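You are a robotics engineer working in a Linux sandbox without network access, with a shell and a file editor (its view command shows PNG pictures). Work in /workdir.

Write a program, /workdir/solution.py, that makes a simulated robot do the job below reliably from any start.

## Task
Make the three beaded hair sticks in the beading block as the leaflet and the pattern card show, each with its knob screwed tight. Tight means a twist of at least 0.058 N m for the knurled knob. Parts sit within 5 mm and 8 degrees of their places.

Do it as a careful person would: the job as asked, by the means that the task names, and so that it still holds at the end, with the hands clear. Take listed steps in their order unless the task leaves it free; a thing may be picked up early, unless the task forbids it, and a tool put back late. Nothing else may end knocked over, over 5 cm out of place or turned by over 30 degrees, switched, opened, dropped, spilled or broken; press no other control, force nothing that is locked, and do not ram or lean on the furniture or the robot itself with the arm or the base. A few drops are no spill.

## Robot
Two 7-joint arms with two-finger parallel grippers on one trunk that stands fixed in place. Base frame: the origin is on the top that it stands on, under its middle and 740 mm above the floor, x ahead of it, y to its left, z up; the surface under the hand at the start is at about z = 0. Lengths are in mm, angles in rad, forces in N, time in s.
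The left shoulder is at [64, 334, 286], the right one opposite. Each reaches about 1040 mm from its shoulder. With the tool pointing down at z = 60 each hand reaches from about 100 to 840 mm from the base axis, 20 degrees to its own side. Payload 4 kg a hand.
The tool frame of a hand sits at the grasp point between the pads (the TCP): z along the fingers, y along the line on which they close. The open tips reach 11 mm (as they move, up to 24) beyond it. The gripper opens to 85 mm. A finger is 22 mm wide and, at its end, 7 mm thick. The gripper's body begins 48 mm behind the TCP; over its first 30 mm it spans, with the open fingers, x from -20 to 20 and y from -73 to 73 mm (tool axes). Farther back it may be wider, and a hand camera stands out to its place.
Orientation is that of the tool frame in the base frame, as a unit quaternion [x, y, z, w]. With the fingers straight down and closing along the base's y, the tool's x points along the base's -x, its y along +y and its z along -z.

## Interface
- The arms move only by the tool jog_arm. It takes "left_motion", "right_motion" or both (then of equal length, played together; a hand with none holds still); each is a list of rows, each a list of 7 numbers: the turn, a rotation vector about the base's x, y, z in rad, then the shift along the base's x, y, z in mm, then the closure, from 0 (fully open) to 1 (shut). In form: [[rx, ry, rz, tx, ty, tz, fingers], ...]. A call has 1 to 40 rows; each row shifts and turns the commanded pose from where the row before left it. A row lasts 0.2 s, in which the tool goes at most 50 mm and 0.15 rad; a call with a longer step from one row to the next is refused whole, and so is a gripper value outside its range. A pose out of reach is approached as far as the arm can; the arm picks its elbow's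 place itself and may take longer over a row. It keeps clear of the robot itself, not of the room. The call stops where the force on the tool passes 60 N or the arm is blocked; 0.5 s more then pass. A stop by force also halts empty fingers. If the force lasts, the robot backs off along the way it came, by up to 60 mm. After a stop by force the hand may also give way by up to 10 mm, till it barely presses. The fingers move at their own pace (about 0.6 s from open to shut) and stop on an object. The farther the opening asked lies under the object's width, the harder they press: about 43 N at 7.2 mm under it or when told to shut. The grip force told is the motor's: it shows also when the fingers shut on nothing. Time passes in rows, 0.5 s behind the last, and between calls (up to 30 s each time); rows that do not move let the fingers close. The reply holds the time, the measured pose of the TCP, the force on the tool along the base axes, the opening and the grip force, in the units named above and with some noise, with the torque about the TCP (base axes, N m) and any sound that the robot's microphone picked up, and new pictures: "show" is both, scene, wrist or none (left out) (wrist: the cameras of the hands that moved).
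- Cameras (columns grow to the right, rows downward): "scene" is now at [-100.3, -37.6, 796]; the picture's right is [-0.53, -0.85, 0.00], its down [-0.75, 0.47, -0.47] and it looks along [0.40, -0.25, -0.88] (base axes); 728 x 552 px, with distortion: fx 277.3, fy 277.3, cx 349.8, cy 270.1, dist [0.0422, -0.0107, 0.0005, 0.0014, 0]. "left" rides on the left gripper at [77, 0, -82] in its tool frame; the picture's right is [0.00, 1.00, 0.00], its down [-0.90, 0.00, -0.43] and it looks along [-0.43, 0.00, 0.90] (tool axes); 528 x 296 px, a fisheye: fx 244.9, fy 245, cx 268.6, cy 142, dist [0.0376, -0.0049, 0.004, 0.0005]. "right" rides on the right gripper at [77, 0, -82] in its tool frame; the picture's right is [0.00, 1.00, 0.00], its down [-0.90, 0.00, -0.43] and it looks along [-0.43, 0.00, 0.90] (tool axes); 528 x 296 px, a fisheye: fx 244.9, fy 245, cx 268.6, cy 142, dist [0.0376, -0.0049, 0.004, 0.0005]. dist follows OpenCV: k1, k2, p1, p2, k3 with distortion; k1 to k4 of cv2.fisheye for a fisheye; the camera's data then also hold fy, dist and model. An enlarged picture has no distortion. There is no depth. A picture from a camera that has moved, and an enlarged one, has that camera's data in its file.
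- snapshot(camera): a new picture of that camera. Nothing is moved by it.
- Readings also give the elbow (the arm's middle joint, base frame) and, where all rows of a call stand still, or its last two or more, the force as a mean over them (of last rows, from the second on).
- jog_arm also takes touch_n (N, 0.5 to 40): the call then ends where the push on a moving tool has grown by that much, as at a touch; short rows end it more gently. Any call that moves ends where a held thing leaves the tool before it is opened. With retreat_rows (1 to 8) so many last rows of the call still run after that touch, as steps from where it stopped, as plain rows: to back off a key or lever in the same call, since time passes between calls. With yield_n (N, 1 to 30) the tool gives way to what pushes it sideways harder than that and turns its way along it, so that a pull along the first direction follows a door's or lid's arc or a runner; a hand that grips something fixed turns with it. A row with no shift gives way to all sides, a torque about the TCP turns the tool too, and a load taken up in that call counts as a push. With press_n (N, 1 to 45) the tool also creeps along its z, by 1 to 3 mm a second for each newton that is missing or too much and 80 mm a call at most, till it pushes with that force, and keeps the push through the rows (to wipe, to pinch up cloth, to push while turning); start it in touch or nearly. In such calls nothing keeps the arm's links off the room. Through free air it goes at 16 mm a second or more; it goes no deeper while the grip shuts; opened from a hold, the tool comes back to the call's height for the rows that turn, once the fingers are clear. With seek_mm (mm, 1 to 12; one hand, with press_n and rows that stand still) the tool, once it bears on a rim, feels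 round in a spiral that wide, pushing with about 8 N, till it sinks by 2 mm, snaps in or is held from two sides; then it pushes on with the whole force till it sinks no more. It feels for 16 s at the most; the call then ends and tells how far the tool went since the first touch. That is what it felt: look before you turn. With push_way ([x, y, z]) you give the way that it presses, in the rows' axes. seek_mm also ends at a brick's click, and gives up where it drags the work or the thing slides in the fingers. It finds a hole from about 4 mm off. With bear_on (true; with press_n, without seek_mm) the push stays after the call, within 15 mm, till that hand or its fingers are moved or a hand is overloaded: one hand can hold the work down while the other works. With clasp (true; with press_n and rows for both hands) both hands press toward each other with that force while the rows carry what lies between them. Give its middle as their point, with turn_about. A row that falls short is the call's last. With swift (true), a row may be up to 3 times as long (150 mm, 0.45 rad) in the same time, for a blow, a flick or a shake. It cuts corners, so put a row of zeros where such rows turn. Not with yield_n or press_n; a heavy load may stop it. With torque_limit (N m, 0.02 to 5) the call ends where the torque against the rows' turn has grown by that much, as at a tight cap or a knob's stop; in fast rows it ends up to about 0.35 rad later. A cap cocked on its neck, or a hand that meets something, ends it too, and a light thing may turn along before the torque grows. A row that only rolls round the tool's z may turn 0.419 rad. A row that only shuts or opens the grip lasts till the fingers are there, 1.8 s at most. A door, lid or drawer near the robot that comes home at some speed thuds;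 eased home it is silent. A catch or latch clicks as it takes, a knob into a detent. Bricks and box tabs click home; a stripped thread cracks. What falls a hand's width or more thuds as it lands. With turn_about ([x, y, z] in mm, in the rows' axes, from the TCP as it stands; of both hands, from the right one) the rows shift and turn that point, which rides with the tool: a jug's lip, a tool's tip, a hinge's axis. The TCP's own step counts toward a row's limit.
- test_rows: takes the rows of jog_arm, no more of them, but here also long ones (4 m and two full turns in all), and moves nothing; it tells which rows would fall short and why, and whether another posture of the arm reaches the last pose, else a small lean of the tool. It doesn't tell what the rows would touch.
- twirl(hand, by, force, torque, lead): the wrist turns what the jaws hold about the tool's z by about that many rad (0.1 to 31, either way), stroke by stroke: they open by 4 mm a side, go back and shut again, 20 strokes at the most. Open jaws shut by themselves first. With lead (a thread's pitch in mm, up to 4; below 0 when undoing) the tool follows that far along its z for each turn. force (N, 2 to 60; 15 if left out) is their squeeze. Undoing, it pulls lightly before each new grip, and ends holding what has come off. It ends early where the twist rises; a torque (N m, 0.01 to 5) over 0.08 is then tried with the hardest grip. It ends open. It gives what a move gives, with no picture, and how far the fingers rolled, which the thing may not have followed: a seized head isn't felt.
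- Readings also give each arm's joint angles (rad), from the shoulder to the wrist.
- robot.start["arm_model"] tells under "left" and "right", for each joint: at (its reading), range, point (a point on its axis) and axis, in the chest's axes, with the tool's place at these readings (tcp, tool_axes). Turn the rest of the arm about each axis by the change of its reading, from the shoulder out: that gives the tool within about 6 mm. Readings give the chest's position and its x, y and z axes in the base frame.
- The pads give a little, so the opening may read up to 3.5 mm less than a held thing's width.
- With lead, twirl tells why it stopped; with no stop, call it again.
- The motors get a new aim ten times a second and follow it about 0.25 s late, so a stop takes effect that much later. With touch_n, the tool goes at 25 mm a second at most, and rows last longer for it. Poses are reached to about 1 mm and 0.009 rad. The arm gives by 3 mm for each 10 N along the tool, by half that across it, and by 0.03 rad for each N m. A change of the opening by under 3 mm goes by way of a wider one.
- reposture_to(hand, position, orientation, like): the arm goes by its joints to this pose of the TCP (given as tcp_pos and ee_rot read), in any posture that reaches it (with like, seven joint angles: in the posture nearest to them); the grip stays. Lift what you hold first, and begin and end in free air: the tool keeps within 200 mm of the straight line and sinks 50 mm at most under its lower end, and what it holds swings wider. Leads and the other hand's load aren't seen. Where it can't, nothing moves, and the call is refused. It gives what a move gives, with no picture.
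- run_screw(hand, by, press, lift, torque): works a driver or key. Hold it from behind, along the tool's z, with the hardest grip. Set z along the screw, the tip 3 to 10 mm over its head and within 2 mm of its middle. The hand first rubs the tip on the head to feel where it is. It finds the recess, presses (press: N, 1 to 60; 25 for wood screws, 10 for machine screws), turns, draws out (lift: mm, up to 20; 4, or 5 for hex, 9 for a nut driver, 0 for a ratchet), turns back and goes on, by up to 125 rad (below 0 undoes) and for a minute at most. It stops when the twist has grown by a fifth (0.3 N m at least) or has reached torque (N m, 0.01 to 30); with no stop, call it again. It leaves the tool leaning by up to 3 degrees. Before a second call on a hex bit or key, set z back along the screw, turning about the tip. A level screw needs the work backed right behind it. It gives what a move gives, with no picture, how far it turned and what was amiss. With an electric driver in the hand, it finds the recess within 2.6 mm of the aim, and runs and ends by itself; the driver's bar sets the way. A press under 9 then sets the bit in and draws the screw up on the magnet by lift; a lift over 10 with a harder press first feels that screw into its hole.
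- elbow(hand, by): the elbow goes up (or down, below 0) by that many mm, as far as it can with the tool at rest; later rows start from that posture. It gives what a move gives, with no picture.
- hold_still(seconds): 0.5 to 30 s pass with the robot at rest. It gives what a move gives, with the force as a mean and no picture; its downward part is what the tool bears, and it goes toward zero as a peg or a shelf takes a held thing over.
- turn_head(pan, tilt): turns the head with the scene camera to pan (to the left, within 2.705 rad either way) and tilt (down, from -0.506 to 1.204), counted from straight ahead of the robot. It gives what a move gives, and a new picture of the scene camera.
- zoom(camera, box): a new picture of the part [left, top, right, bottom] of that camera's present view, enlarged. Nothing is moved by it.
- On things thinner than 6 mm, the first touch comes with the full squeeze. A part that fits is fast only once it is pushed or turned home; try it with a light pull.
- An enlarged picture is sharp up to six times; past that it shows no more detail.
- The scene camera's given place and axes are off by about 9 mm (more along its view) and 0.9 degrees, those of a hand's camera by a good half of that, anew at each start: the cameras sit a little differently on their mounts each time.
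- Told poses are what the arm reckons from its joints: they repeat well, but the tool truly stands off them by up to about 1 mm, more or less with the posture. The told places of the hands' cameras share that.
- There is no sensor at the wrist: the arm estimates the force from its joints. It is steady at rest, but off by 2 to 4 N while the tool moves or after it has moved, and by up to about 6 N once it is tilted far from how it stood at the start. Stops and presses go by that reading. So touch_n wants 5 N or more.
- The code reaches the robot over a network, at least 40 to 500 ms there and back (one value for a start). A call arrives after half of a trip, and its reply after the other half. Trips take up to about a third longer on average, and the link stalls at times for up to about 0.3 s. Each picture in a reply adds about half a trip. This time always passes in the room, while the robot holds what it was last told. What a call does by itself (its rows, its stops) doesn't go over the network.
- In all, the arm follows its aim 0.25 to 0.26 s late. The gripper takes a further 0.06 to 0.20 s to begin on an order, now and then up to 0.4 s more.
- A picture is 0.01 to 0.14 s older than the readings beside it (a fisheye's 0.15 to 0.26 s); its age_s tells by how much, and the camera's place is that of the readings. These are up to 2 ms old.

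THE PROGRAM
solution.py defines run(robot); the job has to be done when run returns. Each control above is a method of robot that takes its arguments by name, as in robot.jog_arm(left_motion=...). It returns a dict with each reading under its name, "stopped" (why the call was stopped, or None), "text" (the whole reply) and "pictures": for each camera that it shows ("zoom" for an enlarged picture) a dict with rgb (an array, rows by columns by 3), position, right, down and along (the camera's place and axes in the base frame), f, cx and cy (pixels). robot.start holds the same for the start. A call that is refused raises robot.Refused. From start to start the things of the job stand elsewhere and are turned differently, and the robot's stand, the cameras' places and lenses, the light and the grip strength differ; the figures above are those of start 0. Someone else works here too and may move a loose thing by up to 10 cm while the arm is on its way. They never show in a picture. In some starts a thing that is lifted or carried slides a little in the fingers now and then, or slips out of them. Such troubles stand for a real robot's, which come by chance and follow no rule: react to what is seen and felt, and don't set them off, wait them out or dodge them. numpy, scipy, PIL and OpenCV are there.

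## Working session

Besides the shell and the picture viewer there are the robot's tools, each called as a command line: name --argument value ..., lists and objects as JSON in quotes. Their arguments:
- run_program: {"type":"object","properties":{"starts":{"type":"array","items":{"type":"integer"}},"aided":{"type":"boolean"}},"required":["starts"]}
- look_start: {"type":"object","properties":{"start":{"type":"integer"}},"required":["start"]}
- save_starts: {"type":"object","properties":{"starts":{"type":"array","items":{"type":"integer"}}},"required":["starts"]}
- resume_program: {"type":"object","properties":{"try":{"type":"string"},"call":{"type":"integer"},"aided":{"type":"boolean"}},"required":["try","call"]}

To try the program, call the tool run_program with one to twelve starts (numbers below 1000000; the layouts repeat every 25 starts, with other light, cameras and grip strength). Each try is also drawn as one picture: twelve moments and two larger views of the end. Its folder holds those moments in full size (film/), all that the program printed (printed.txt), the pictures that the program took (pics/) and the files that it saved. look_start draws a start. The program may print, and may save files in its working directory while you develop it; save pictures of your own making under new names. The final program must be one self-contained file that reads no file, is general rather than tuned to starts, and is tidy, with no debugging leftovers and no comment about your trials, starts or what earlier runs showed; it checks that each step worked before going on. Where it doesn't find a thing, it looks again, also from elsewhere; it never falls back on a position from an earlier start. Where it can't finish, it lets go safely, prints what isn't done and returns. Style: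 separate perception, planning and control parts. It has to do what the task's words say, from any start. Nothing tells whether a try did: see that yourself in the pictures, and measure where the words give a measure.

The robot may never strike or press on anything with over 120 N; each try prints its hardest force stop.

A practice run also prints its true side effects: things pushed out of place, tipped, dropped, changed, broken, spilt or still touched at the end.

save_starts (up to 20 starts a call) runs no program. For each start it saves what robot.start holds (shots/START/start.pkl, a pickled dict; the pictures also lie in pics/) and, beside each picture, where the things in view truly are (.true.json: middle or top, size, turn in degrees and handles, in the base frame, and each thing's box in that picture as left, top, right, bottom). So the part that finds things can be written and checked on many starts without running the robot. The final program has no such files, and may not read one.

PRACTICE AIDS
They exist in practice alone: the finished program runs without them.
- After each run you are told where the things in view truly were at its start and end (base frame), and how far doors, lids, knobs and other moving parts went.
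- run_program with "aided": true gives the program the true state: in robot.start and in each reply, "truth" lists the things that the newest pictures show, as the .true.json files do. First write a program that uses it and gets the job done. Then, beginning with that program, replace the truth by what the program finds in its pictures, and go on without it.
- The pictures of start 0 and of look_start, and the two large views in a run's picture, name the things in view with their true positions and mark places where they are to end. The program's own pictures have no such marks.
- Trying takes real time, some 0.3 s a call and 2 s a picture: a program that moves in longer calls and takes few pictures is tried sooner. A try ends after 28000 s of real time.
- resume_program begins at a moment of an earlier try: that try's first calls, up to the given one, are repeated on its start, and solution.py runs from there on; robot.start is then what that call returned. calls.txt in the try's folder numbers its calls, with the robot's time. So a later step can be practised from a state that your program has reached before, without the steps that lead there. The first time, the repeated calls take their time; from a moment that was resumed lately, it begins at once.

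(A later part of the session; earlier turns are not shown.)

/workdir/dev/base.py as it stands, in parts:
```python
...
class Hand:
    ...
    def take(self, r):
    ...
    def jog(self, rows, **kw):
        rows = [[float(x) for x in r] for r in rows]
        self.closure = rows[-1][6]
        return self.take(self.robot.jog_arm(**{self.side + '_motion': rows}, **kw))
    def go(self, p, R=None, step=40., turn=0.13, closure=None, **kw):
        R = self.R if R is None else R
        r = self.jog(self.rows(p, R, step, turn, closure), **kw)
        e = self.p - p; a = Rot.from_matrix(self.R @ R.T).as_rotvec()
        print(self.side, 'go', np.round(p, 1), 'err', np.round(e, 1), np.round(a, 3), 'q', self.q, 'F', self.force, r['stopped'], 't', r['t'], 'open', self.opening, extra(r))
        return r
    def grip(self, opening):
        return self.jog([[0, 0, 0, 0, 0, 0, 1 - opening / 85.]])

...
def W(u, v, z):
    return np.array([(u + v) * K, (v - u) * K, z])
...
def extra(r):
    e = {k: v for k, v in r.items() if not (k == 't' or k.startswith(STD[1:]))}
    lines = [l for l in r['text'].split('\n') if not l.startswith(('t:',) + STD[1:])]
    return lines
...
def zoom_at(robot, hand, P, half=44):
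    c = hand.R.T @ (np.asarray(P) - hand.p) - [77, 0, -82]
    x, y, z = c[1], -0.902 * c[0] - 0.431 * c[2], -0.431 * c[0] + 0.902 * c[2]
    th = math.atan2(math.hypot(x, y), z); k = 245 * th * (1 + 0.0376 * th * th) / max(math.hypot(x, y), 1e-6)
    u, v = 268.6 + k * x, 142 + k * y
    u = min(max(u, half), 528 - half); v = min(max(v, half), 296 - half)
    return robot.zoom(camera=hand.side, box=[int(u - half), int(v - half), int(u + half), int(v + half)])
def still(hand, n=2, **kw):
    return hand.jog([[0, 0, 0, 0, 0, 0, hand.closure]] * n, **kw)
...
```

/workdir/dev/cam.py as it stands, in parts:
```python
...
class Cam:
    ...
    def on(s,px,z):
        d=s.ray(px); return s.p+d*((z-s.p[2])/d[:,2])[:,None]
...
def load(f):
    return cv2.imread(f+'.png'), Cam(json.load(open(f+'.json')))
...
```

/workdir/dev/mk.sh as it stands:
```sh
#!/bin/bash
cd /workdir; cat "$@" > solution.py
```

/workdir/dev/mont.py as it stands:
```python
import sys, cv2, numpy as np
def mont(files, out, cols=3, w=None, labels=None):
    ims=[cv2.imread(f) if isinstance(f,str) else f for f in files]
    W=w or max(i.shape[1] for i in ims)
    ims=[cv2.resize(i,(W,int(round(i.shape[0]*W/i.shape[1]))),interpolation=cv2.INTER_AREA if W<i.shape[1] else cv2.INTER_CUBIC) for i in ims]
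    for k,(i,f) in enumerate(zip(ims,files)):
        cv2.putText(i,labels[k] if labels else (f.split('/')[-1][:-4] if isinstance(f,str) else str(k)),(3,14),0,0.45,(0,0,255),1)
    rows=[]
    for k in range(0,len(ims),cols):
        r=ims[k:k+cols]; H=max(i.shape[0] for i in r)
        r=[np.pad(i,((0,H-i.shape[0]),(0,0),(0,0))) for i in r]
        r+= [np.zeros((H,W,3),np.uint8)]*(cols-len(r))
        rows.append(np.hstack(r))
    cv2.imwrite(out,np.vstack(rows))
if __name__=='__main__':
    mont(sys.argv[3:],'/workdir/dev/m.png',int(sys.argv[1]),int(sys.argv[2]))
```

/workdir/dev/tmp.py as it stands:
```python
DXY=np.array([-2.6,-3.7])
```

View /workdir/dev/m.png

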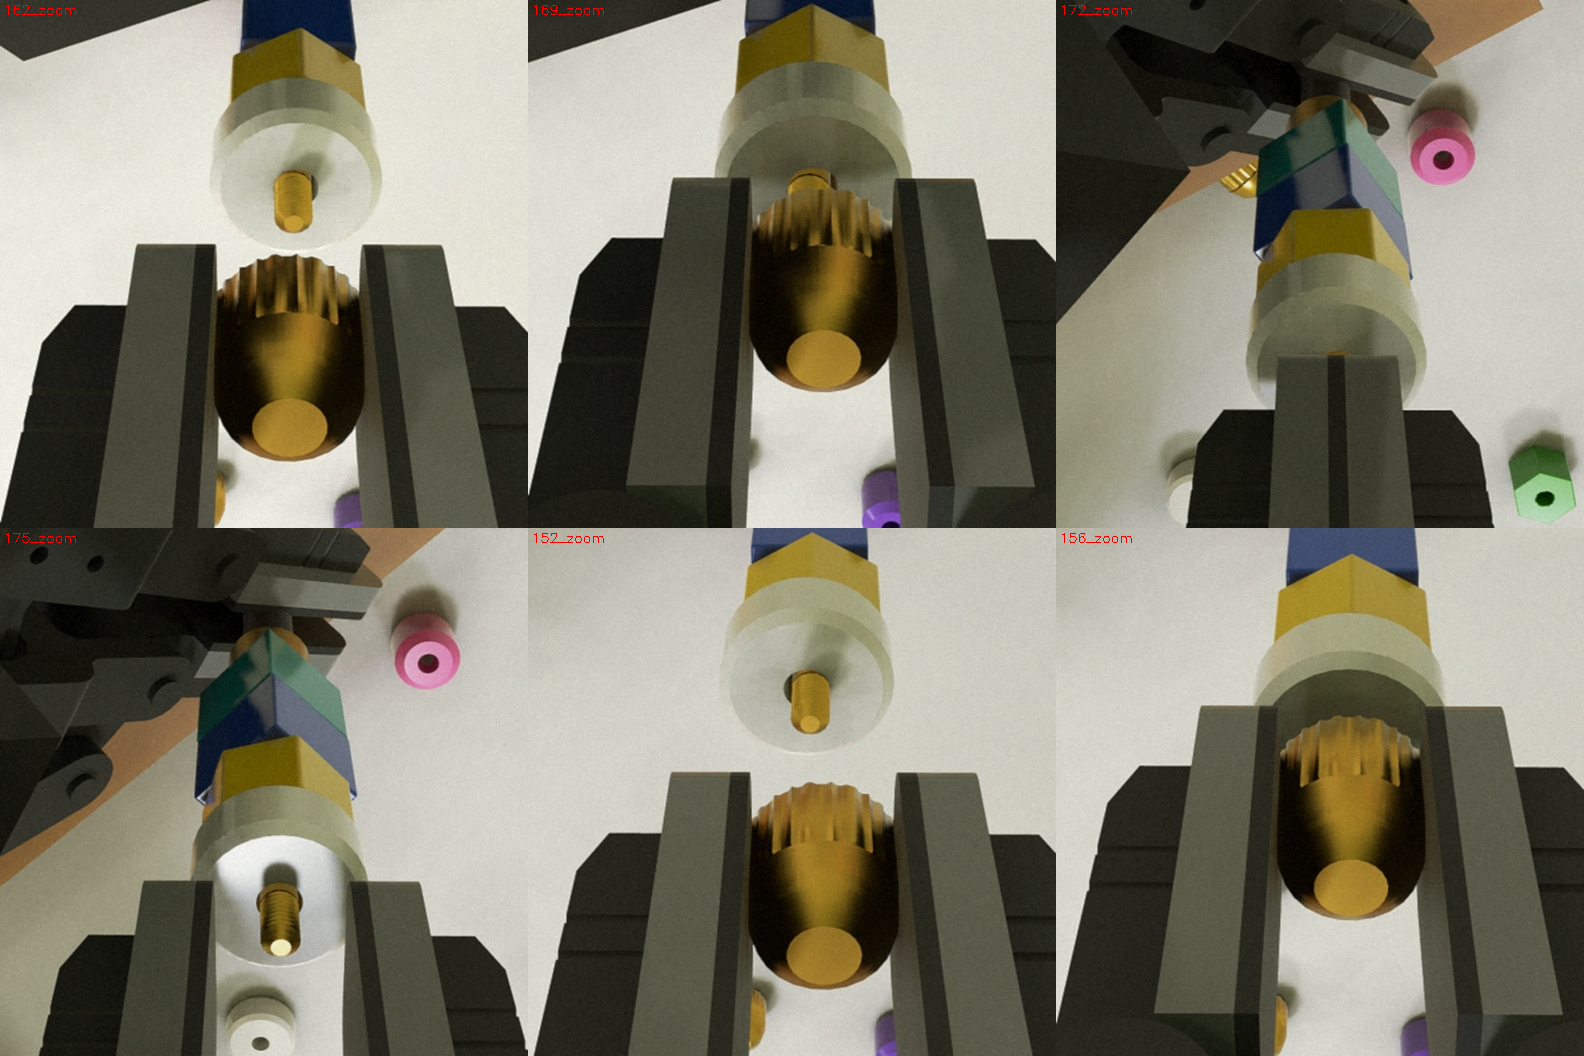

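```bash
cd /workdir
cat > dev/e11.py <<'E'
import time
def run(robot):
    R = Hand(robot, 'right'); R.closure = 1.0; L = Hand(robot, 'left'); L.closure = 1.
    def show(r): print('   ', [(t['name'][:4], t['centre'], t['tilt'], t['yaw'], t['foot_top_z']) for t in r.get('truth', []) if t['centre'][2] > 50 and t['name'][:4] in ('hair', 'knur')])
    L.grip(25)
    cmd = R.p.copy(); R0 = R.R.copy()
    for step in ([20, 0, 20], [0, 3, 0], [1, 0, 0], [0, .5, 0], [0, 0, -1], [-21, -3.5, -19]):
        cmd = cmd + step
        R.jog([[0, 0, 0, *step, 1]]); out = [np.round(R.p - cmd, 1).tolist()]
        for k in range(3):
            R.take(robot.hold_still(seconds=.5)); out.append(np.round(R.p - cmd, 1).tolist())
        print(step, out, np.round(Rot.from_matrix(R.R @ R0.T).as_rotvec(), 3))
    show(zoom_at(robot, R, R.p + [0, 0, -30]))
    print(R.p)
    R.jog([[0, 0, 0, -2.7, -3.7, -17, 1]]); print(R.p)
    r = R.jog([[0, 0, 0, 0, 0, -1, 1]] * 12, touch_n=8); print(R.p, R.force, r['stopped'])
    r = still(R, 3); print(R.p, R.force); show(zoom_at(robot, R, R.p + [0, 0, -20]))
    if R.p[2] > 197.5:
        r = R.jog([[0, 0, 0, 0, 0, 0, 1]] * 3, press_n=6, seek_mm=3); print(R.p, R.force, r['stopped'], extra(r))
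        show(zoom_at(robot, R, R.p + [0, 0, -20]))
    if R.p[2] > 197.5: return
    L.grip(0); print(L.force, R.take(L.last)['right_ft_force'], R.p)
    for k in range(6):
        r = R.take(robot.twirl(hand='right', by=8, force=25, torque=0.075, lead=0.7))
        print(extra(r), R.p, R.force, r['right_moment'], R.opening, R.q[6], r['t'], r['stopped'])
        R.closure = 1 - R.opening / 85
        show(robot.zoom(camera='right', box=[220, 110, 320, 210]))
E
dev/mk.sh dev/base.py dev/e11.py
```

```text
(no output)
```

resume_program --try "runs/012_start0" --call 134 --aided true

```text
start 0: the program ran to its end; ended at 241 s after 32 calls; force stops 0; side effects: sticks knob is still touched; picture: runs/014_start0/film.png
truly, at the start (base frame, mm): hair stick middle [29.0, -210.0, 20.0], turned 45.0 degrees; cube bead middle [311.0, -245.0, 7.0], turned -130.0 degrees; disc bead middle [169.0, -393.0, 5.0], turned -77.0 degrees; barrel bead middle [288.0, -425.0, 7.0], turned -44.0 degrees; hexagon bead middle [364.0, -455.0, 8.0], turned -155.0 degrees; hair stick middle [63.0, -176.0, 20.0], turned 45.0 degrees; barrel bead middle [195.0, -552.0, 7.0], turned 27.0 degrees; hexagon bead middle [535.0, -750.0, 6.0], turned -71.0 degrees; cube bead middle [501.0, -459.0, 7.0], turned -56.0 degrees; disc bead middle [129.0, -284.0, 5.0], turned 165.0 degrees; hair stick middle [97.0, -142.0, 20.0], turned 45.0 degrees; disc bead middle [402.0, -446.0, 13.0], turned 44.0 degrees; cube bead middle [547.0, -474.0, 7.0], turned 110.0 degrees; hexagon bead middle [198.0, -482.0, 6.0], turned 57.0 degrees; barrel bead middle [630.0, -677.0, 7.0], turned -158.0 degrees; knurled knob middle [170.0, -514.0, 8.0], turned -144.0 degrees
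truly, at the end (base frame, mm): hair stick middle [29.0, -210.0, 20.0], turned 45.0 degrees; cube bead middle [311.0, -245.0, 7.0], turned -130.0 degrees; disc bead middle [169.0, -393.0, 5.0], turned -77.0 degrees; barrel bead middle [288.0, -425.0, 7.0], turned -44.0 degrees; hexagon bead middle [364.0, -455.0, 8.0], turned -155.0 degrees; hair stick middle [63.0, -176.0, 20.0], turned 45.0 degrees; barrel bead middle [195.0, -552.0, 7.0], turned 27.0 degrees; hexagon bead middle [329.0, -390.0, 151.0], turned -42.0 degrees; cube bead middle [329.0, -389.0, 124.0], turned 6.0 degrees; disc bead middle [129.0, -284.0, 5.0], turned 165.0 degrees; hair stick middle [329.0, -388.0, 89.0], turned -12.0 degrees; disc bead middle [329.0, -391.0, 161.0], turned 138.0 degrees; cube bead middle [329.0, -390.0, 138.0], turned 95.0 degrees; hexagon bead middle [198.0, -482.0, 6.0], turned 57.0 degrees; barrel bead middle [630.0, -677.0, 7.0], turned -158.0 degrees; knurled knob middle [170.0, -514.0, 8.0], turned -144.0 degrees
[20, 0, 20] [[0.7, 0.6, 0.6], [0.5, 0.3, 0.5], [0.5, 0.3, 0.5], [0.5, 0.3, 0.5]] [0.    0.    0.001]
[0, 3, 0] [[0.8, 0.4, 0.3], [0.8, 0.5, 0.2], [0.8, 0.5, 0.2], [0.8, 0.5, 0.2]] [0.    0.    0.001]
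[1, 0, 0] [[0.6, -0.3, 0.2], [0.5, -0.3, 0.2], [0.5, -0.3, 0.2], [0.5, -0.3, 0.2]] [0. 0. 0.]
[0, 0.5, 0] [[1.1, 0.3, 0.1], [1.1, 0.2, 0.0], [1.1, 0.2, 0.0], [1.1, 0.2, 0.0]] [0. 0. 0.]
[0, 0, -1] [[1.0, 0.1, -0.1], [1.1, 0.0, 0.1], [1.1, 0.0, 0.0], [1.1, 0.0, 0.0]] [0. 0. 0.]
[-21, -3.5, -19] [[0.2, -0.3, 0.5], [0.4, 0.4, 0.2], [0.4, 0.4, 0.2], [0.5, 0.4, 0.2]] [0. 0. 0.]
    [('hair', [329.0, -387.0, 89.0], 2, -15.0, [5.0, 173.0])]
[ 328.8 -385.   220.4]
[ 326.2 -389.2  202.9]
[ 327.4 -389.4  198.6] [0.7 0.5 2.9] stopped in row 9 (right hand): the force on the tool changed by as much as was asked; the commanded pose now lies on the row's line, as far along as the tool got
[ 326.4 -389.   198.7] [1.7 0.5 1.2]
    [('hair', [329.0, -387.0, 89.0], 2, -15.0, [5.0, 173.0])]
[ 325.6 -390.4  198.3] [-0.7 -1.4  6.4] None ['the right tool went since the first touch: [-1.7, -1.1, 0.0]']
    [('hair', [329.0, -388.0, 89.0], 2, -12.0, [5.0, 173.0])]
```

```bash
cd /workdir; python3 dev/mont.py 3 528 $(ls runs/014_start0/pics/*zoom.png | tail -3)
```

```text
(no output)
```

View /workdir/dev/m.png

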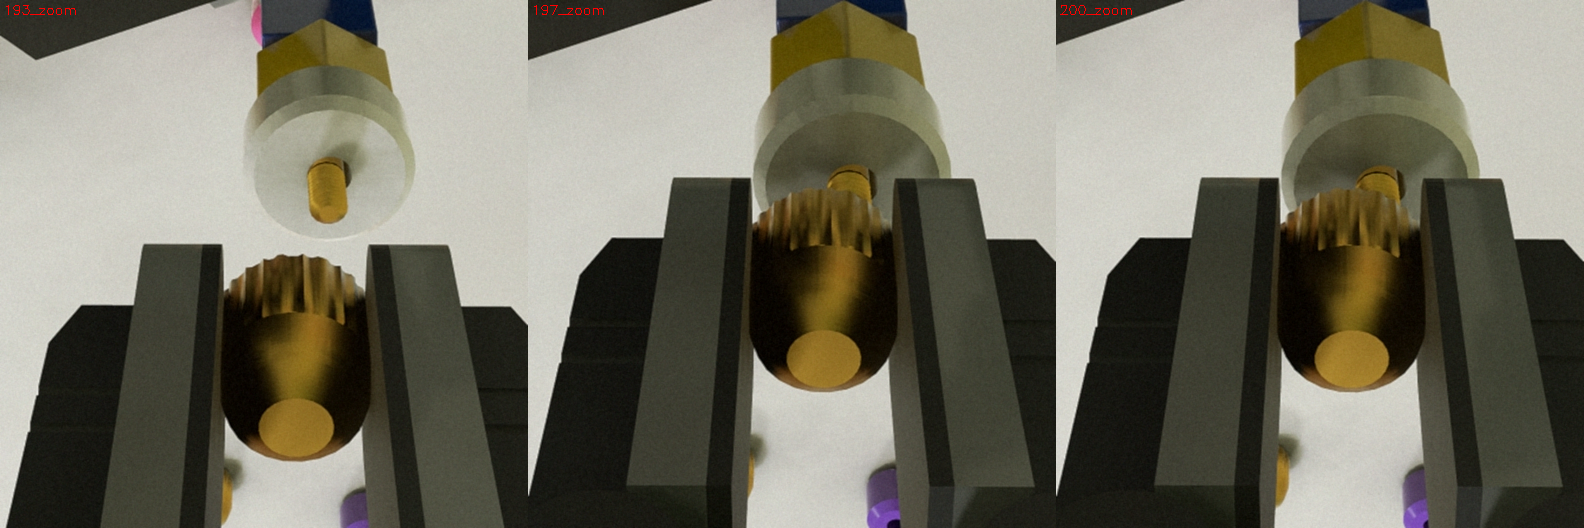

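```bash
cd /workdir; tail -8 runs/014_start0/calls.txt; python3 - <<'E'
import sys; sys.path.insert(0,'dev')
from cam import *
from scipy.spatial.transform import Rotation as Rot
im,c=load('runs/014_start0/pics/193_zoom')
CAL = np.array([-0.26, -0.46, -0.32, -1.7, -2.33, 3.49])
c.p=c.p+c.R@CAL[3:]; c.R=c.R@Rot.from_rotvec(CAL[:3]/100).as_matrix()
a,b=c.on((328.3,213.5),173)[0], c.on((296,427),209.8)[0]; print(a,b,a-b)
open('dev/tmp.py','w').write('DXY=%r\n'%[float(x) for x in (a-b)[:2]])
E
cat > dev/e12.py <<'E'
import time
def run(robot):
    R = Hand(robot, 'right'); R.closure = 1.0; L = Hand(robot, 'left'); L.closure = 1 - 25 / 85
    def show(r): print('   ', [(t['name'][:4], t['centre'], t['tilt'], t['yaw'], t['foot_top_z']) for t in r.get('truth', []) if t['centre'][2] > 50 and t['name'][:4] in ('hair', 'knur')])
    goal = R.p[:2] + DXY; print(R.p, goal)
    R.jog([[0, 0, 0, *DXY, -19, 1]]); still(R, 1); print(R.p)
    R.jog([[0, 0, 0, *(goal - R.p[:2]) * .7, 0, 1]]); still(R, 1); print(R.p)
    r = R.jog([[0, 0, 0, 0, 0, -1, 1]] * 12, touch_n=8); print(R.p, R.force, r['stopped'])
    r = still(R, 3); print(R.p, R.force); show(zoom_at(robot, R, R.p + [0, 0, -20]))
    if R.p[2] > 197.5: return
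    R.jog([[0, 0, 0, *(W(505, -40, 0) - R.p)[:2], 0, 1]])
    L.grip(0); print(L.force, R.take(L.last)['right_ft_force'], R.p)
    for k in range(6):
        r = R.take(robot.twirl(hand='right', by=8, force=25, torque=0.075, lead=0.7))
        print(extra(r), R.p, R.force, r['right_moment'], R.opening, R.q[6], r['t'], r['stopped'])
        R.closure = 1 - R.opening / 85
        show(robot.zoom(camera='right', box=[220, 110, 320, 210]))
E
dev/mk.sh dev/base.py dev/tmp.py dev/e12.py
```

```text
159 218.7 s hold_still
160 218.8 s zoom
161 219.6 s jog_arm
162 222.1 s jog_arm
163 223.3 s jog_arm
164 223.4 s zoom
165 240.6 s jog_arm
166 240.7 s zoom
[ 329.10639245 -391.04276248  173.        ] [ 328.91704007 -385.94727552  209.8       ] [  0.18935238  -5.09548696 -36.8       ]
```

resume_program --try "runs/014_start0" --call 160 --aided true

```text
start 0: the program ran to its end; ended at 430 s after 21 calls; force stops 0; side effects: sticks stick is still touched; picture: runs/015_start0/film.png
truly, at the start (base frame, mm): hair stick middle [29.0, -210.0, 20.0], turned 45.0 degrees; cube bead middle [311.0, -245.0, 7.0], turned -130.0 degrees; disc bead middle [169.0, -393.0, 5.0], turned -77.0 degrees; barrel bead middle [288.0, -425.0, 7.0], turned -44.0 degrees; hexagon bead middle [364.0, -455.0, 8.0], turned -155.0 degrees; hair stick middle [63.0, -176.0, 20.0], turned 45.0 degrees; barrel bead middle [195.0, -552.0, 7.0], turned 27.0 degrees; hexagon bead middle [535.0, -750.0, 6.0], turned -71.0 degrees; cube bead middle [501.0, -459.0, 7.0], turned -56.0 degrees; disc bead middle [129.0, -284.0, 5.0], turned 165.0 degrees; hair stick middle [97.0, -142.0, 20.0], turned 45.0 degrees; disc bead middle [402.0, -446.0, 13.0], turned 44.0 degrees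; cube bead middle [547.0, -474.0, 7.0], turned 110.0 degrees; hexagon bead middle [198.0, -482.0, 6.0], turned 57.0 degrees; barrel bead middle [630.0, -677.0, 7.0], turned -158.0 degrees; knurled knob middle [170.0, -514.0, 8.0], turned -144.0 degrees
truly, at the end (base frame, mm): hair stick middle [29.0, -210.0, 20.0], turned 45.0 degrees; cube bead middle [311.0, -245.0, 7.0], turned -130.0 degrees; disc bead middle [169.0, -393.0, 5.0], turned -77.0 degrees; barrel bead middle [288.0, -425.0, 7.0], turned -44.0 degrees; hexagon bead middle [364.0, -455.0, 8.0], turned -155.0 degrees; hair stick middle [63.0, -176.0, 20.0], turned 45.0 degrees; barrel bead middle [195.0, -552.0, 7.0], turned 27.0 degrees; hexagon bead middle [328.0, -385.0, 151.0], turned -47.0 degrees; cube bead middle [329.0, -385.0, 124.0], turned 6.0 degrees; disc bead middle [129.0, -284.0, 5.0], turned 165.0 degrees; hair stick middle [328.0, -385.0, 89.0], turned -12.0 degrees; disc bead middle [328.0, -385.0, 161.0], turned 133.0 degrees; cube bead middle [328.0, -385.0, 138.0], turned 92.0 degrees; hexagon bead middle [198.0, -482.0, 6.0], turned 57.0 degrees; barrel bead middle [630.0, -677.0, 7.0], turned -158.0 degrees; knurled knob middle [170.0, -514.0, 8.0], turned -144.0 degrees
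[ 328.9 -385.   220.5] [ 329.089 -390.095]
[ 329.1 -390.   201.4]
[ 329.1 -390.   201.4]
[ 329.3 -390.1  195.9] [-0.1  1.7  2.2] stopped in row 10 (right hand): the force on the tool changed by as much as was asked; the commanded pose now lies on the row's line, as far along as the tool got
[ 329.4 -390.   195.9] [-0.1  2.   1.9]
    [('hair', [329.0, -387.0, 89.0], 2, -15.0, [5.0, 173.0])]
[-1.1  1.4  0.4] [0.6, 0.8, 0.8] [ 328. -386.  196.]
['fingers rolled: 7.994', 'strokes: 4'] [ 327.4 -385.4  194.7] [-0.7 -2.6 -0.8] [0.46, 0.04, 0.29] 21.1 -0.709 261.3 None
    [('hair', [328.0, -385.0, 89.0], 0, -14.0, [5.0, 173.0])]
['fingers rolled: 7.994', 'strokes: 4'] [ 328.4 -386.3  193.3] [1.5 1.2 2.4] [-0.04, 0.36, 0.25] 21.1 -2.396 295.7 None
    [('hair', [328.0, -385.0, 89.0], 0, -14.0, [5.0, 173.0])]
['fingers rolled: 7.994', 'strokes: 4'] [ 328.5 -386.1  192.3] [0.2 0.9 0.4] [0.16, 0.24, 0.29] 21.1 -0.97 339.4 None
    [('hair', [328.0, -385.0, 89.0], 0, -13.0, [5.0, 173.0])]
['fingers rolled: 7.994', 'strokes: 4'] [ 329.1 -386.   190.9] [-0.7  0.9 -1. ] [0.23, -0.11, 0.07] 21.1 -2.681 373.8 None
    [('hair', [328.0, -385.0, 89.0], 0, -12.0, [5.0, 173.0])]
['fingers rolled: 7.994', 'strokes: 4'] [ 328.  -385.9  190.3] [-1.7  0.6  0.3] [0.11, -0.23, 0.29] 20.9 -1.25 418.6 None
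    [('hair', [328.0, -385.0, 89.0], 0, -12.0, [5.0, 173.0])]
['fingers rolled: 0.035', 'strokes: 2'] [ 328.1 -385.8  190.2] [-0.3  0.4  0.1] [0.13, 0.12, 0.08] 20.0 -1.286 430.1 the twist at the wrist rose to the torque asked for
    [('hair', [328.0, -385.0, 89.0], 0, -12.0, [5.0, 173.0])]
```

```bash
cd /workdir
ls -l --time-style=full-iso runs/015_start0/pics/*.png runs/015_start0/*.* | awk '{print $7,$9}'; python3 dev/mont.py 4 400 $(ls runs/015_start0/pics/*zoom.png | tail -7)
```

```text
00:00:00.000000000 runs/015_start0/calls.txt
00:00:00.000000000 runs/015_start0/film.png
00:00:00.000000000 runs/015_start0/pics/194_zoom.png
00:00:00.000000000 runs/015_start0/pics/201_zoom.png
00:00:00.000000000 runs/015_start0/pics/207_zoom.png
00:00:00.000000000 runs/015_start0/pics/210_zoom.png
00:00:00.000000000 runs/015_start0/pics/213_zoom.png
00:00:00.000000000 runs/015_start0/pics/216_zoom.png
00:00:00.000000000 runs/015_start0/pics/219_zoom.png
00:00:00.000000000 runs/015_start0/pics/221_zoom.png
11:54:00.711442219 runs/015_start0/printed.txt
11:38:11.894996505 runs/015_start0/solution.py
```

View /workdir/dev/m.png

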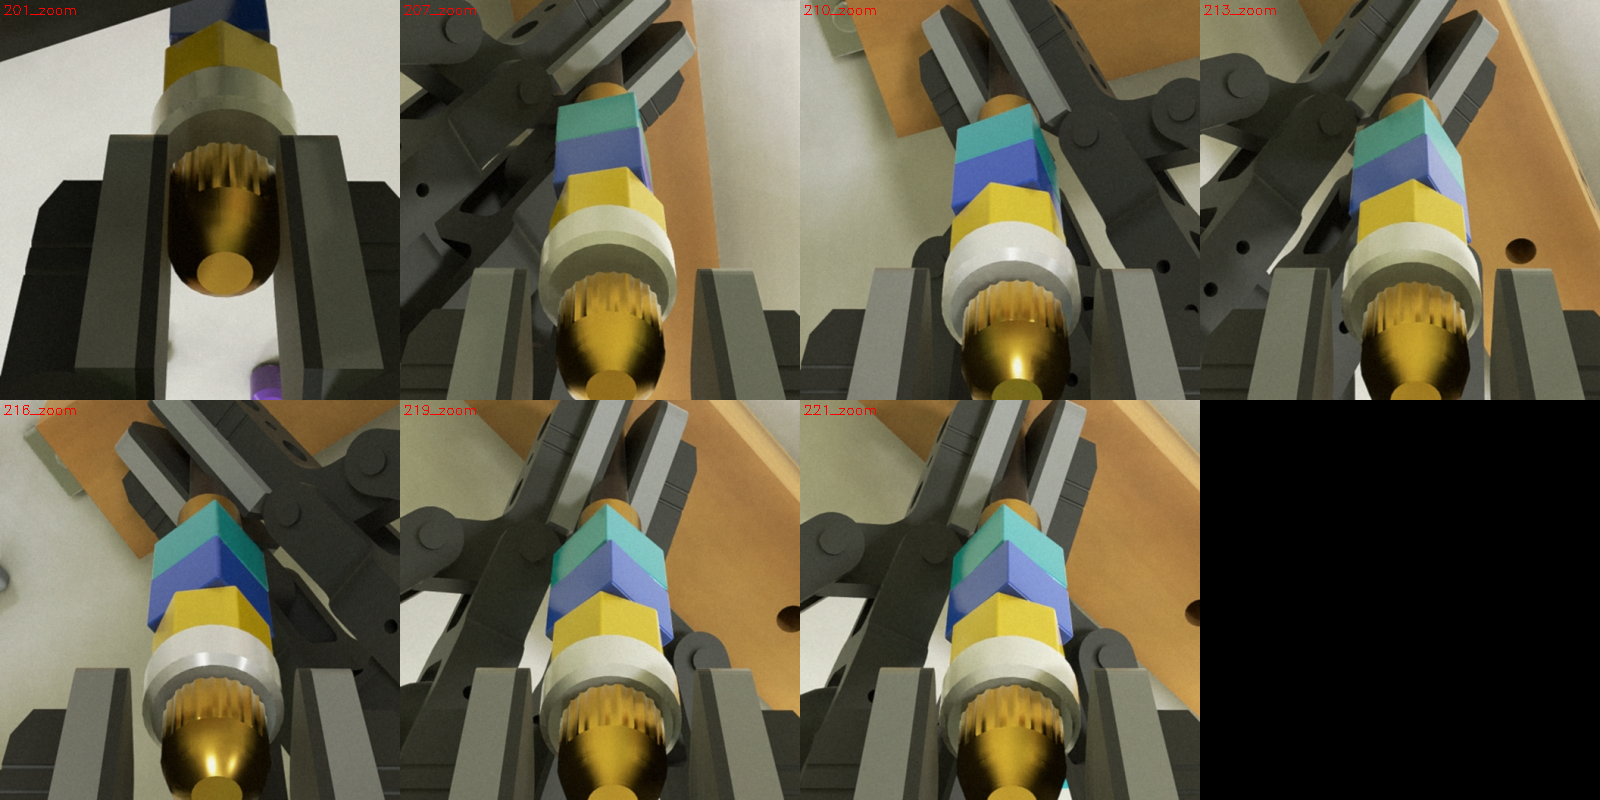

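View /workdir/runs/015_start0/film.png

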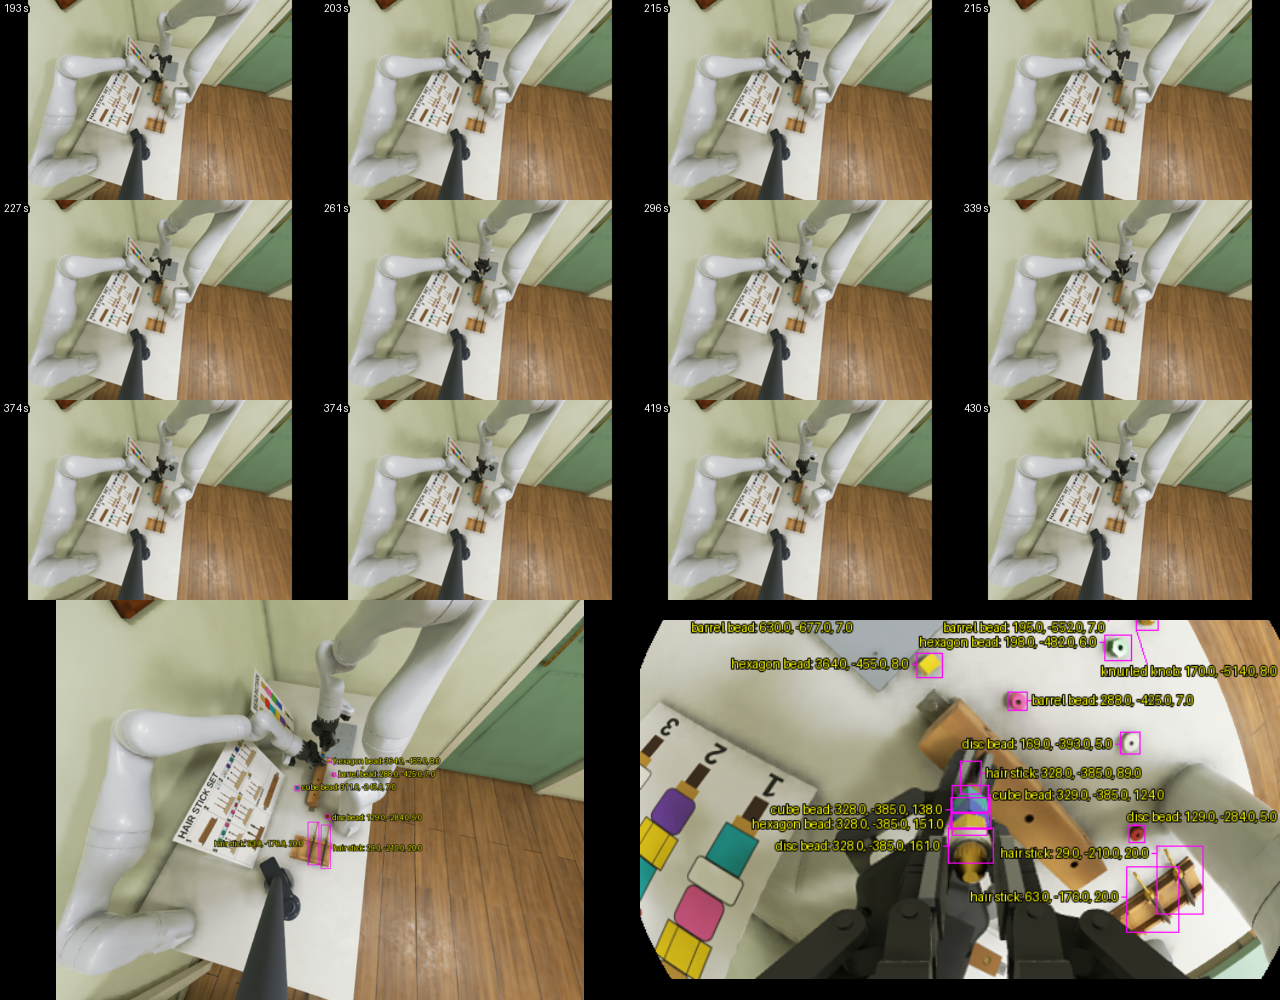

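```bash
cd /workdir; ls runs/015_start0/pics runs/015_start0/film; for r in 003 004 005 006 007 008 009 010 011 012 013 014 015; do d=runs/${r}_start0; echo $r $(( $(stat -c %Y $d/printed.txt) - $(stat -c %Y $d/solution.py) )) s real; tail -1 $d/calls.txt; done
```

```text
runs/015_start0/film:
00_193s.png
01_203s.png
02_215s.png
03_215s.png
04_227s.png
05_261s.png
06_296s.png
07_339s.png
08_374s.png
09_374s.png
10_419s.png
11_430s.png

runs/015_start0/pics:
194_zoom.json
194_zoom.png
201_zoom.json
201_zoom.png
207_zoom.json
207_zoom.png
210_zoom.json
210_zoom.png
213_zoom.json
213_zoom.png
216_zoom.json
216_zoom.png
219_zoom.json
219_zoom.png
221_zoom.json
221_zoom.png
003 13 s real
10 1.4 s zoom
004 35 s real
16 23.7 s turn_head
005 69 s real
35 53.4 s jog_arm
006 77 s real
54 43.2 s zoom
007 170 s real
98 99.3 s jog_arm
008 118 s real
85 80.6 s jog_arm
009 200 s real
129 165.9 s zoom
010 649 s real
137 330.9 s jog_arm
011 27 s real
12 17.7 s zoom
012 66 s real
134 192.9 s snapshot
013 300 s real
151 245.9 s jog_arm
014 122 s real
166 240.7 s zoom
015 949 s real
181 430.2 s zoom
```

```bash
cd /workdir; sed -n 160,172p runs/015_start0/calls.txt; cat > dev/e13.py <<'E'
import time
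def run(robot):
    R = Hand(robot, 'right'); R.closure = 1.0; L = Hand(robot, 'left'); L.closure = 1.
    def show(r): print('   ', len(r.get('truth', [])), [(t['name'][:4], t['centre'], t['yaw'], t['foot_top_z']) for t in r.get('truth', []) if t['centre'][2] > 50 and t['name'][:4] in ('hair', 'knur', 'disc')])
    OPEN, GRIP = 1 - 21 / 85, 1 - 11.8 / 85
    def rep(tag, r): print(tag, R.p, R.force, r['right_moment'][2], R.opening, r['right_grasp_force'], R.q[[0, 2, 6]], r['t'], r['stopped'], extra(r))
    r = R.jog([[0, 0, 0, 0, 0, 0, OPEN]] + [[0, 0, .4, 0, 0, 0, OPEN]] * 4 + [[0, 0, 0, 0, 0, 0, OPEN], [0, 0, 0, 0, 0, 0, GRIP]]); rep('start', r)
    for k in range(9):
        az = math.atan2(R.R[1, 0], R.R[0, 0])
        r = R.jog([[0, 0, -.41, 0, 0, -.7 * .41 / 6.28 * (R.p[2] > 192.8), GRIP]] * 13, torque_limit=0.04); rep('turn', r)
        if r['stopped']: break
        r = R.jog([[0, 0, 0, 0, 0, 0, OPEN]] + [[0, 0, .41, 0, 0, 0, OPEN]] * 13 + [[0, 0, 0, 0, 0, 0, OPEN], [0, 0, 0, 0, 0, 0, GRIP]]); rep('back', r)
        if k % 2 == 0: show(robot.zoom(camera='right', box=[224, 130, 312, 218]))
    show(robot.zoom(camera='right', box=[224, 130, 312, 218]))
    r = R.take(robot.twirl(hand='right', by=4, force=25, torque=0.075, lead=0.7)); rep('twirl', r)
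    R.closure = 1 - R.opening / 85
    show(robot.zoom(camera='right', box=[224, 130, 312, 218]))
    R.go(R.p + [0, 0, 60]); show(robot.snapshot(camera='right')); show(robot.zoom(camera='scene', box=[330, 190, 420, 260]))
E
dev/mk.sh dev/base.py dev/e13.py
```

```text
160 218.8 s zoom
161 219.6 s jog_arm
162 220.4 s jog_arm
163 221.2 s jog_arm
164 222.0 s jog_arm
165 224.6 s jog_arm
166 225.8 s jog_arm
167 225.8 s zoom
168 226.8 s jog_arm
169 228.0 s jog_arm
170 261.3 s twirl
171 261.4 s zoom
172 295.7 s twirl
```

resume_program --try "runs/015_start0" --call 169 --aided true

```text
start 0: the program ran to its end; ended at 256 s after 11 calls; force stops 0; side effects: sticks stick is still touched; picture: runs/016_start0/film.png
truly, at the start (base frame, mm): hair stick middle [29.0, -210.0, 20.0], turned 45.0 degrees; cube bead middle [311.0, -245.0, 7.0], turned -130.0 degrees; disc bead middle [169.0, -393.0, 5.0], turned -77.0 degrees; barrel bead middle [288.0, -425.0, 7.0], turned -44.0 degrees; hexagon bead middle [364.0, -455.0, 8.0], turned -155.0 degrees; hair stick middle [63.0, -176.0, 20.0], turned 45.0 degrees; barrel bead middle [195.0, -552.0, 7.0], turned 27.0 degrees; hexagon bead middle [535.0, -750.0, 6.0], turned -71.0 degrees; cube bead middle [501.0, -459.0, 7.0], turned -56.0 degrees; disc bead middle [129.0, -284.0, 5.0], turned 165.0 degrees; hair stick middle [97.0, -142.0, 20.0], turned 45.0 degrees; disc bead middle [402.0, -446.0, 13.0], turned 44.0 degrees; cube bead middle [547.0, -474.0, 7.0], turned 110.0 degrees; hexagon bead middle [198.0, -482.0, 6.0], turned 57.0 degrees; barrel bead middle [630.0, -677.0, 7.0], turned -158.0 degrees; knurled knob middle [170.0, -514.0, 8.0], turned -144.0 degrees
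truly, at the end (base frame, mm): hair stick middle [29.0, -210.0, 20.0], turned 45.0 degrees; cube bead middle [311.0, -245.0, 7.0], turned -130.0 degrees; disc bead middle [169.0, -393.0, 5.0], turned -77.0 degrees; barrel bead middle [288.0, -425.0, 7.0], turned -44.0 degrees; hexagon bead middle [364.0, -455.0, 8.0], turned -155.0 degrees; hair stick middle [63.0, -176.0, 20.0], turned 45.0 degrees; barrel bead middle [195.0, -552.0, 7.0], turned 27.0 degrees; hexagon bead middle [328.0, -386.0, 151.0], turned -44.0 degrees; cube bead middle [328.0, -386.0, 124.0], turned 4.0 degrees; disc bead middle [129.0, -284.0, 5.0], turned 165.0 degrees; hair stick middle [328.0, -385.0, 89.0], turned -14.0 degrees; disc bead middle [328.0, -386.0, 162.0], turned 136.0 degrees; cube bead middle [328.0, -386.0, 138.0], turned 93.0 degrees; hexagon bead middle [198.0, -482.0, 6.0], turned 57.0 degrees; barrel bead middle [630.0, -677.0, 7.0], turned -158.0 degrees; knurled knob middle [170.0, -514.0, 8.0], turned -144.0 degrees
start [ 328.9 -385.8  195.6] [0.5 1.1 0. ] 0.3 13.6 7.3 [-1.333 -1.44   2.009] 231.2 None []
turn [ 328.6 -385.1  195.6] [-1.   0.1 -0.1] 0.16 13.2 5.3 [ 1.08   1.73  -2.005] 236.3 None []
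back [ 328.7 -386.   195.4] [ 0.   0.9 -0.3] 0.11 13.2 5.4 [-1.333 -1.4    2.072] 242.8 None []
    16 [('hair', [328.0, -385.0, 89.0], -15.0, [5.0, 173.0]), ('disc', [328.0, -386.0, 162.0], 136.0, [157.0, 166.0])]
turn [ 328.2 -385.9  195. ] [ 0.7 -0.3 -0.1] 0.16 13.2 5.4 [-1.295 -1.299  2.032] 243.9 stopped in row 2 (right hand): the torque grew by the amount asked; the commanded pose is now the measured one []
    16 [('hair', [328.0, -385.0, 89.0], -15.0, [5.0, 173.0]), ('disc', [328.0, -386.0, 162.0], 136.0, [157.0, 166.0])]
twirl [ 328.2 -385.   194.6] [-0.4  1.6  1.3] 0.18 20.0 0.1 [-0.394 -0.199 -1.569] 254.4 None ['fingers rolled: 3.997', 'strokes: 2']
    16 [('hair', [328.0, -385.0, 89.0], -15.0, [5.0, 173.0]), ('disc', [328.0, -386.0, 162.0], 136.0, [157.0, 166.0])]
right go [ 328.2 -385.   254.6] err [0.8 0.  1.1] [-0.002 -0.004  0.002] q [-0.398 -0.012 -0.187  2.049 -0.005  1.101 -1.541] F [1.6 0.1 0.2] None t 255.5 open 20.0 []
    16 [('hair', [328.0, -385.0, 89.0], -14.0, [5.0, 173.0]), ('disc', [328.0, -386.0, 162.0], 136.0, [157.0, 166.0])]
    16 [('hair', [328.0, -385.0, 89.0], -14.0, [5.0, 173.0]), ('disc', [328.0, -386.0, 162.0], 136.0, [157.0, 166.0])]
```

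```bash
cd /workdir; cat > dev/e13.py <<'E'
import time
def run(robot):
    R = Hand(robot, 'right'); R.closure = 1.0; L = Hand(robot, 'left'); L.closure = 1.
    def show(r): print('   ', len(r.get('truth', [])), [(t['name'][:4], t['centre'], t['yaw'], t['foot_top_z']) for t in r.get('truth', []) if t['centre'][2] > 50 and t['name'][:4] in ('hair', 'knur', 'disc')])
    OPEN, GRIP = 1 - 20 / 85, 1 - 11.6 / 85
    robot.turn_head(pan=2.0, tilt=0.); robot.zoom(camera='left', box=[0, 200, 60, 260])
    def look(): show(robot.zoom(camera='right', box=[224, 130, 312, 218]))
    def rep(tag, r): print(tag, R.p, R.force, r['right_moment'][2], R.opening, r['right_grasp_force'], R.q[[0, 2, 4, 6]], r['right_elbow'], r['t'], r['stopped'], extra(r))
    look()
    r = R.jog([[0, 0, 0, 0, 0, 0, OPEN]] + [[0, 0, .4, 0, 0, 0, OPEN]] * 3 + [[0, 0, 0, 0, 0, 0, GRIP]]); rep('start', r)
    for k in range(8):
        r = R.jog([[0, 0, -.41, 0, 0, -.7 * .41 / 6.28 * (R.p[2] > 193), GRIP]] * 12); rep('turn', r)
        look()
        if r['stopped']: break
        r = R.jog([[0, 0, 0, 0, 0, 0, OPEN]] + [[0, 0, .41, 0, 0, 0, OPEN]] * 12 + [[0, 0, 0, 0, 0, 0, GRIP]]); rep('back', r)
    r = R.take(robot.twirl(hand='right', by=4, force=25, torque=0.075, lead=0.7)); rep('twirl', r)
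    R.closure = 1 - R.opening / 85
    look()
E
dev/mk.sh dev/base.py dev/e13.py
```

```text
(no output)
```

resume_program --try "runs/015_start0" --call 169 --aided true

```text
start 0: the program ran to its end; ended at 336 s after 30 calls; force stops 0; side effects: sticks stick is still touched; picture: runs/017_start0/film.png
truly, at the start (base frame, mm): hair stick middle [29.0, -210.0, 20.0], turned 45.0 degrees; cube bead middle [311.0, -245.0, 7.0], turned -130.0 degrees; disc bead middle [169.0, -393.0, 5.0], turned -77.0 degrees; barrel bead middle [288.0, -425.0, 7.0], turned -44.0 degrees; hexagon bead middle [364.0, -455.0, 8.0], turned -155.0 degrees; hair stick middle [63.0, -176.0, 20.0], turned 45.0 degrees; barrel bead middle [195.0, -552.0, 7.0], turned 27.0 degrees; hexagon bead middle [535.0, -750.0, 6.0], turned -71.0 degrees; cube bead middle [501.0, -459.0, 7.0], turned -56.0 degrees; disc bead middle [129.0, -284.0, 5.0], turned 165.0 degrees; hair stick middle [97.0, -142.0, 20.0], turned 45.0 degrees; disc bead middle [402.0, -446.0, 13.0], turned 44.0 degrees; cube bead middle [547.0, -474.0, 7.0], turned 110.0 degrees; hexagon bead middle [198.0, -482.0, 6.0], turned 57.0 degrees; barrel bead middle [630.0, -677.0, 7.0], turned -158.0 degrees; knurled knob middle [170.0, -514.0, 8.0], turned -144.0 degrees
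truly, at the end (base frame, mm): hair stick middle [29.0, -210.0, 20.0], turned 45.0 degrees; cube bead middle [311.0, -245.0, 7.0], turned -130.0 degrees; disc bead middle [169.0, -393.0, 5.0], turned -77.0 degrees; barrel bead middle [288.0, -425.0, 7.0], turned -44.0 degrees; hexagon bead middle [364.0, -455.0, 8.0], turned -155.0 degrees; hair stick middle [63.0, -176.0, 20.0], turned 45.0 degrees; barrel bead middle [195.0, -552.0, 7.0], turned 27.0 degrees; hexagon bead middle [329.0, -385.0, 151.0], turned -43.0 degrees; cube bead middle [329.0, -385.0, 124.0], turned 5.0 degrees; disc bead middle [129.0, -284.0, 5.0], turned 165.0 degrees; hair stick middle [329.0, -385.0, 89.0], turned -13.0 degrees; disc bead middle [329.0, -385.0, 161.0], turned 136.0 degrees; cube bead middle [329.0, -385.0, 138.0], turned 94.0 degrees; hexagon bead middle [198.0, -482.0, 6.0], turned 57.0 degrees; barrel bead middle [630.0, -677.0, 7.0], turned -158.0 degrees; knurled knob middle [170.0, -514.0, 8.0], turned -144.0 degrees
087  0.241  1.918] [85.0, -408.1, 699.1] 267.2 None []
turn [ 329.4 -384.9  195.5] [1.2 0.4 0.8] 0.17 13.6 4.3 [ 1.075  1.735 -0.536 -1.977] [164.2, -164.0, 658.0] 272.0 None []
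    16 [('hair', [328.0, -385.0, 90.0], -14.0, [5.0, 174.0]), ('disc', [329.0, -385.0, 162.0], 137.0, [157.0, 167.0]), ('knur', [328.0, -385.0, 176.0], -9.0, [168.0, 183.0])]
back [ 328.8 -385.8  195.8] [ 0.1 -1.2  1.3] 0.13 13.6 5.9 [-1.171 -1.093  0.229  1.937] [82.1, -405.0, 699.2] 278.1 None []
turn [ 328.9 -385.3  195.5] [ 0.5  1.  -0.2] 0.07 13.6 3.9 [ 1.077  1.738 -0.536 -1.976] [163.9, -164.0, 658.0] 282.9 None []
    16 [('hair', [328.0, -385.0, 89.0], -14.0, [5.0, 173.0]), ('disc', [329.0, -385.0, 162.0], 137.0, [157.0, 166.0]), ('knur', [328.0, -385.0, 175.0], 81.0, [168.0, 183.0])]
back [ 328.6 -385.7  195.6] [1.1 0.9 0.6] 0.1 13.6 6.5 [-1.124 -1.028  0.199  1.963] [82.9, -399.1, 700.1] 289.1 None []
turn [ 329.2 -385.5  195.5] [2.3 3.1 1.2] 0.06 13.6 4.6 [ 1.073  1.733 -0.536 -1.979] [165.9, -162.1, 657.0] 293.9 None []
    16 [('hair', [328.0, -385.0, 89.0], -14.0, [5.0, 173.0]), ('disc', [329.0, -386.0, 162.0], 137.0, [157.0, 166.0]), ('knur', [329.0, -386.0, 175.0], 170.0, [167.0, 182.0])]
back [ 328.7 -385.6  195.3] [-1.8 -0.4  1.3] 0.23 13.6 5.6 [-1.119 -1.025  0.201  1.965] [83.0, -397.1, 701.0] 300.2 None []
turn [ 328.9 -385.3  195.4] [ 0.9  1.4 -0.7] 0.2 13.6 4.2 [ 1.066  1.738 -0.545 -1.962] [168.0, -161.1, 656.1] 305.0 None []
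    16 [('hair', [328.0, -385.0, 89.0], -14.0, [5.0, 173.0]), ('disc', [329.0, -386.0, 162.0], 137.0, [157.0, 166.0]), ('knur', [328.0, -385.0, 174.0], -99.0, [167.0, 182.0])]
back [ 328.9 -385.8  195.3] [-0.5 -0.1  1.6] 0.1 13.6 5.7 [-1.14  -1.051  0.211  1.951] [83.1, -401.0, 700.1] 311.5 None []
turn [ 328.7 -385.8  195.7] [0.1 1.5 1.3] 0.09 13.6 5.2 [ 1.075  1.724 -0.522 -1.997] [162.0, -168.1, 661.0] 316.4 None []
    16 [('hair', [328.0, -385.0, 89.0], -14.0, [5.0, 173.0]), ('disc', [329.0, -386.0, 162.0], 137.0, [157.0, 166.0]), ('knur', [329.0, -386.0, 174.0], 30.0, [166.0, 181.0])]
back [ 329.  -386.   195.6] [ 1.1 -0.7  1.4] 0.22 13.6 5.7 [-1.176 -1.098  0.232  1.927] [82.0, -407.0, 698.9] 322.7 None []
twirl [ 329.2 -385.6  195.4] [ 0.2 -0.9  1.5] 0.1 21.1 0.0 [-1.093 -0.991  0.19   1.606] [84.0, -395.0, 700.9] 335.4 the twist at the wrist rose to the torque asked for ['fingers rolled: 0.314', 'strokes: 2']
    16 [('hair', [329.0, -385.0, 89.0], -13.0, [5.0, 173.0]), ('disc', [329.0, -385.0, 161.0], 136.0, [157.0, 166.0])]
```

```bash
cd /workdir; grep -o "('knur.*" runs/017_start0/printed.txt
python3 dev/mont.py 4 400 $(ls runs/017_start0/pics/*zoom.png | tail -4)
```

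```text
('knur', [328.0, -386.0, 178.0], 6.0, [170.0, 185.0])]
('knur', [328.0, -385.0, 178.0], 82.0, [170.0, 185.0])]
('knur', [328.0, -385.0, 177.0], 169.0, [169.0, 184.0])]
('knur', [328.0, -385.0, 176.0], -100.0, [169.0, 184.0])]
('knur', [328.0, -385.0, 176.0], -9.0, [168.0, 183.0])]
('knur', [328.0, -385.0, 175.0], 81.0, [168.0, 183.0])]
('knur', [329.0, -386.0, 175.0], 170.0, [167.0, 182.0])]
('knur', [328.0, -385.0, 174.0], -99.0, [167.0, 182.0])]
('knur', [329.0, -386.0, 174.0], 30.0, [166.0, 181.0])]
```

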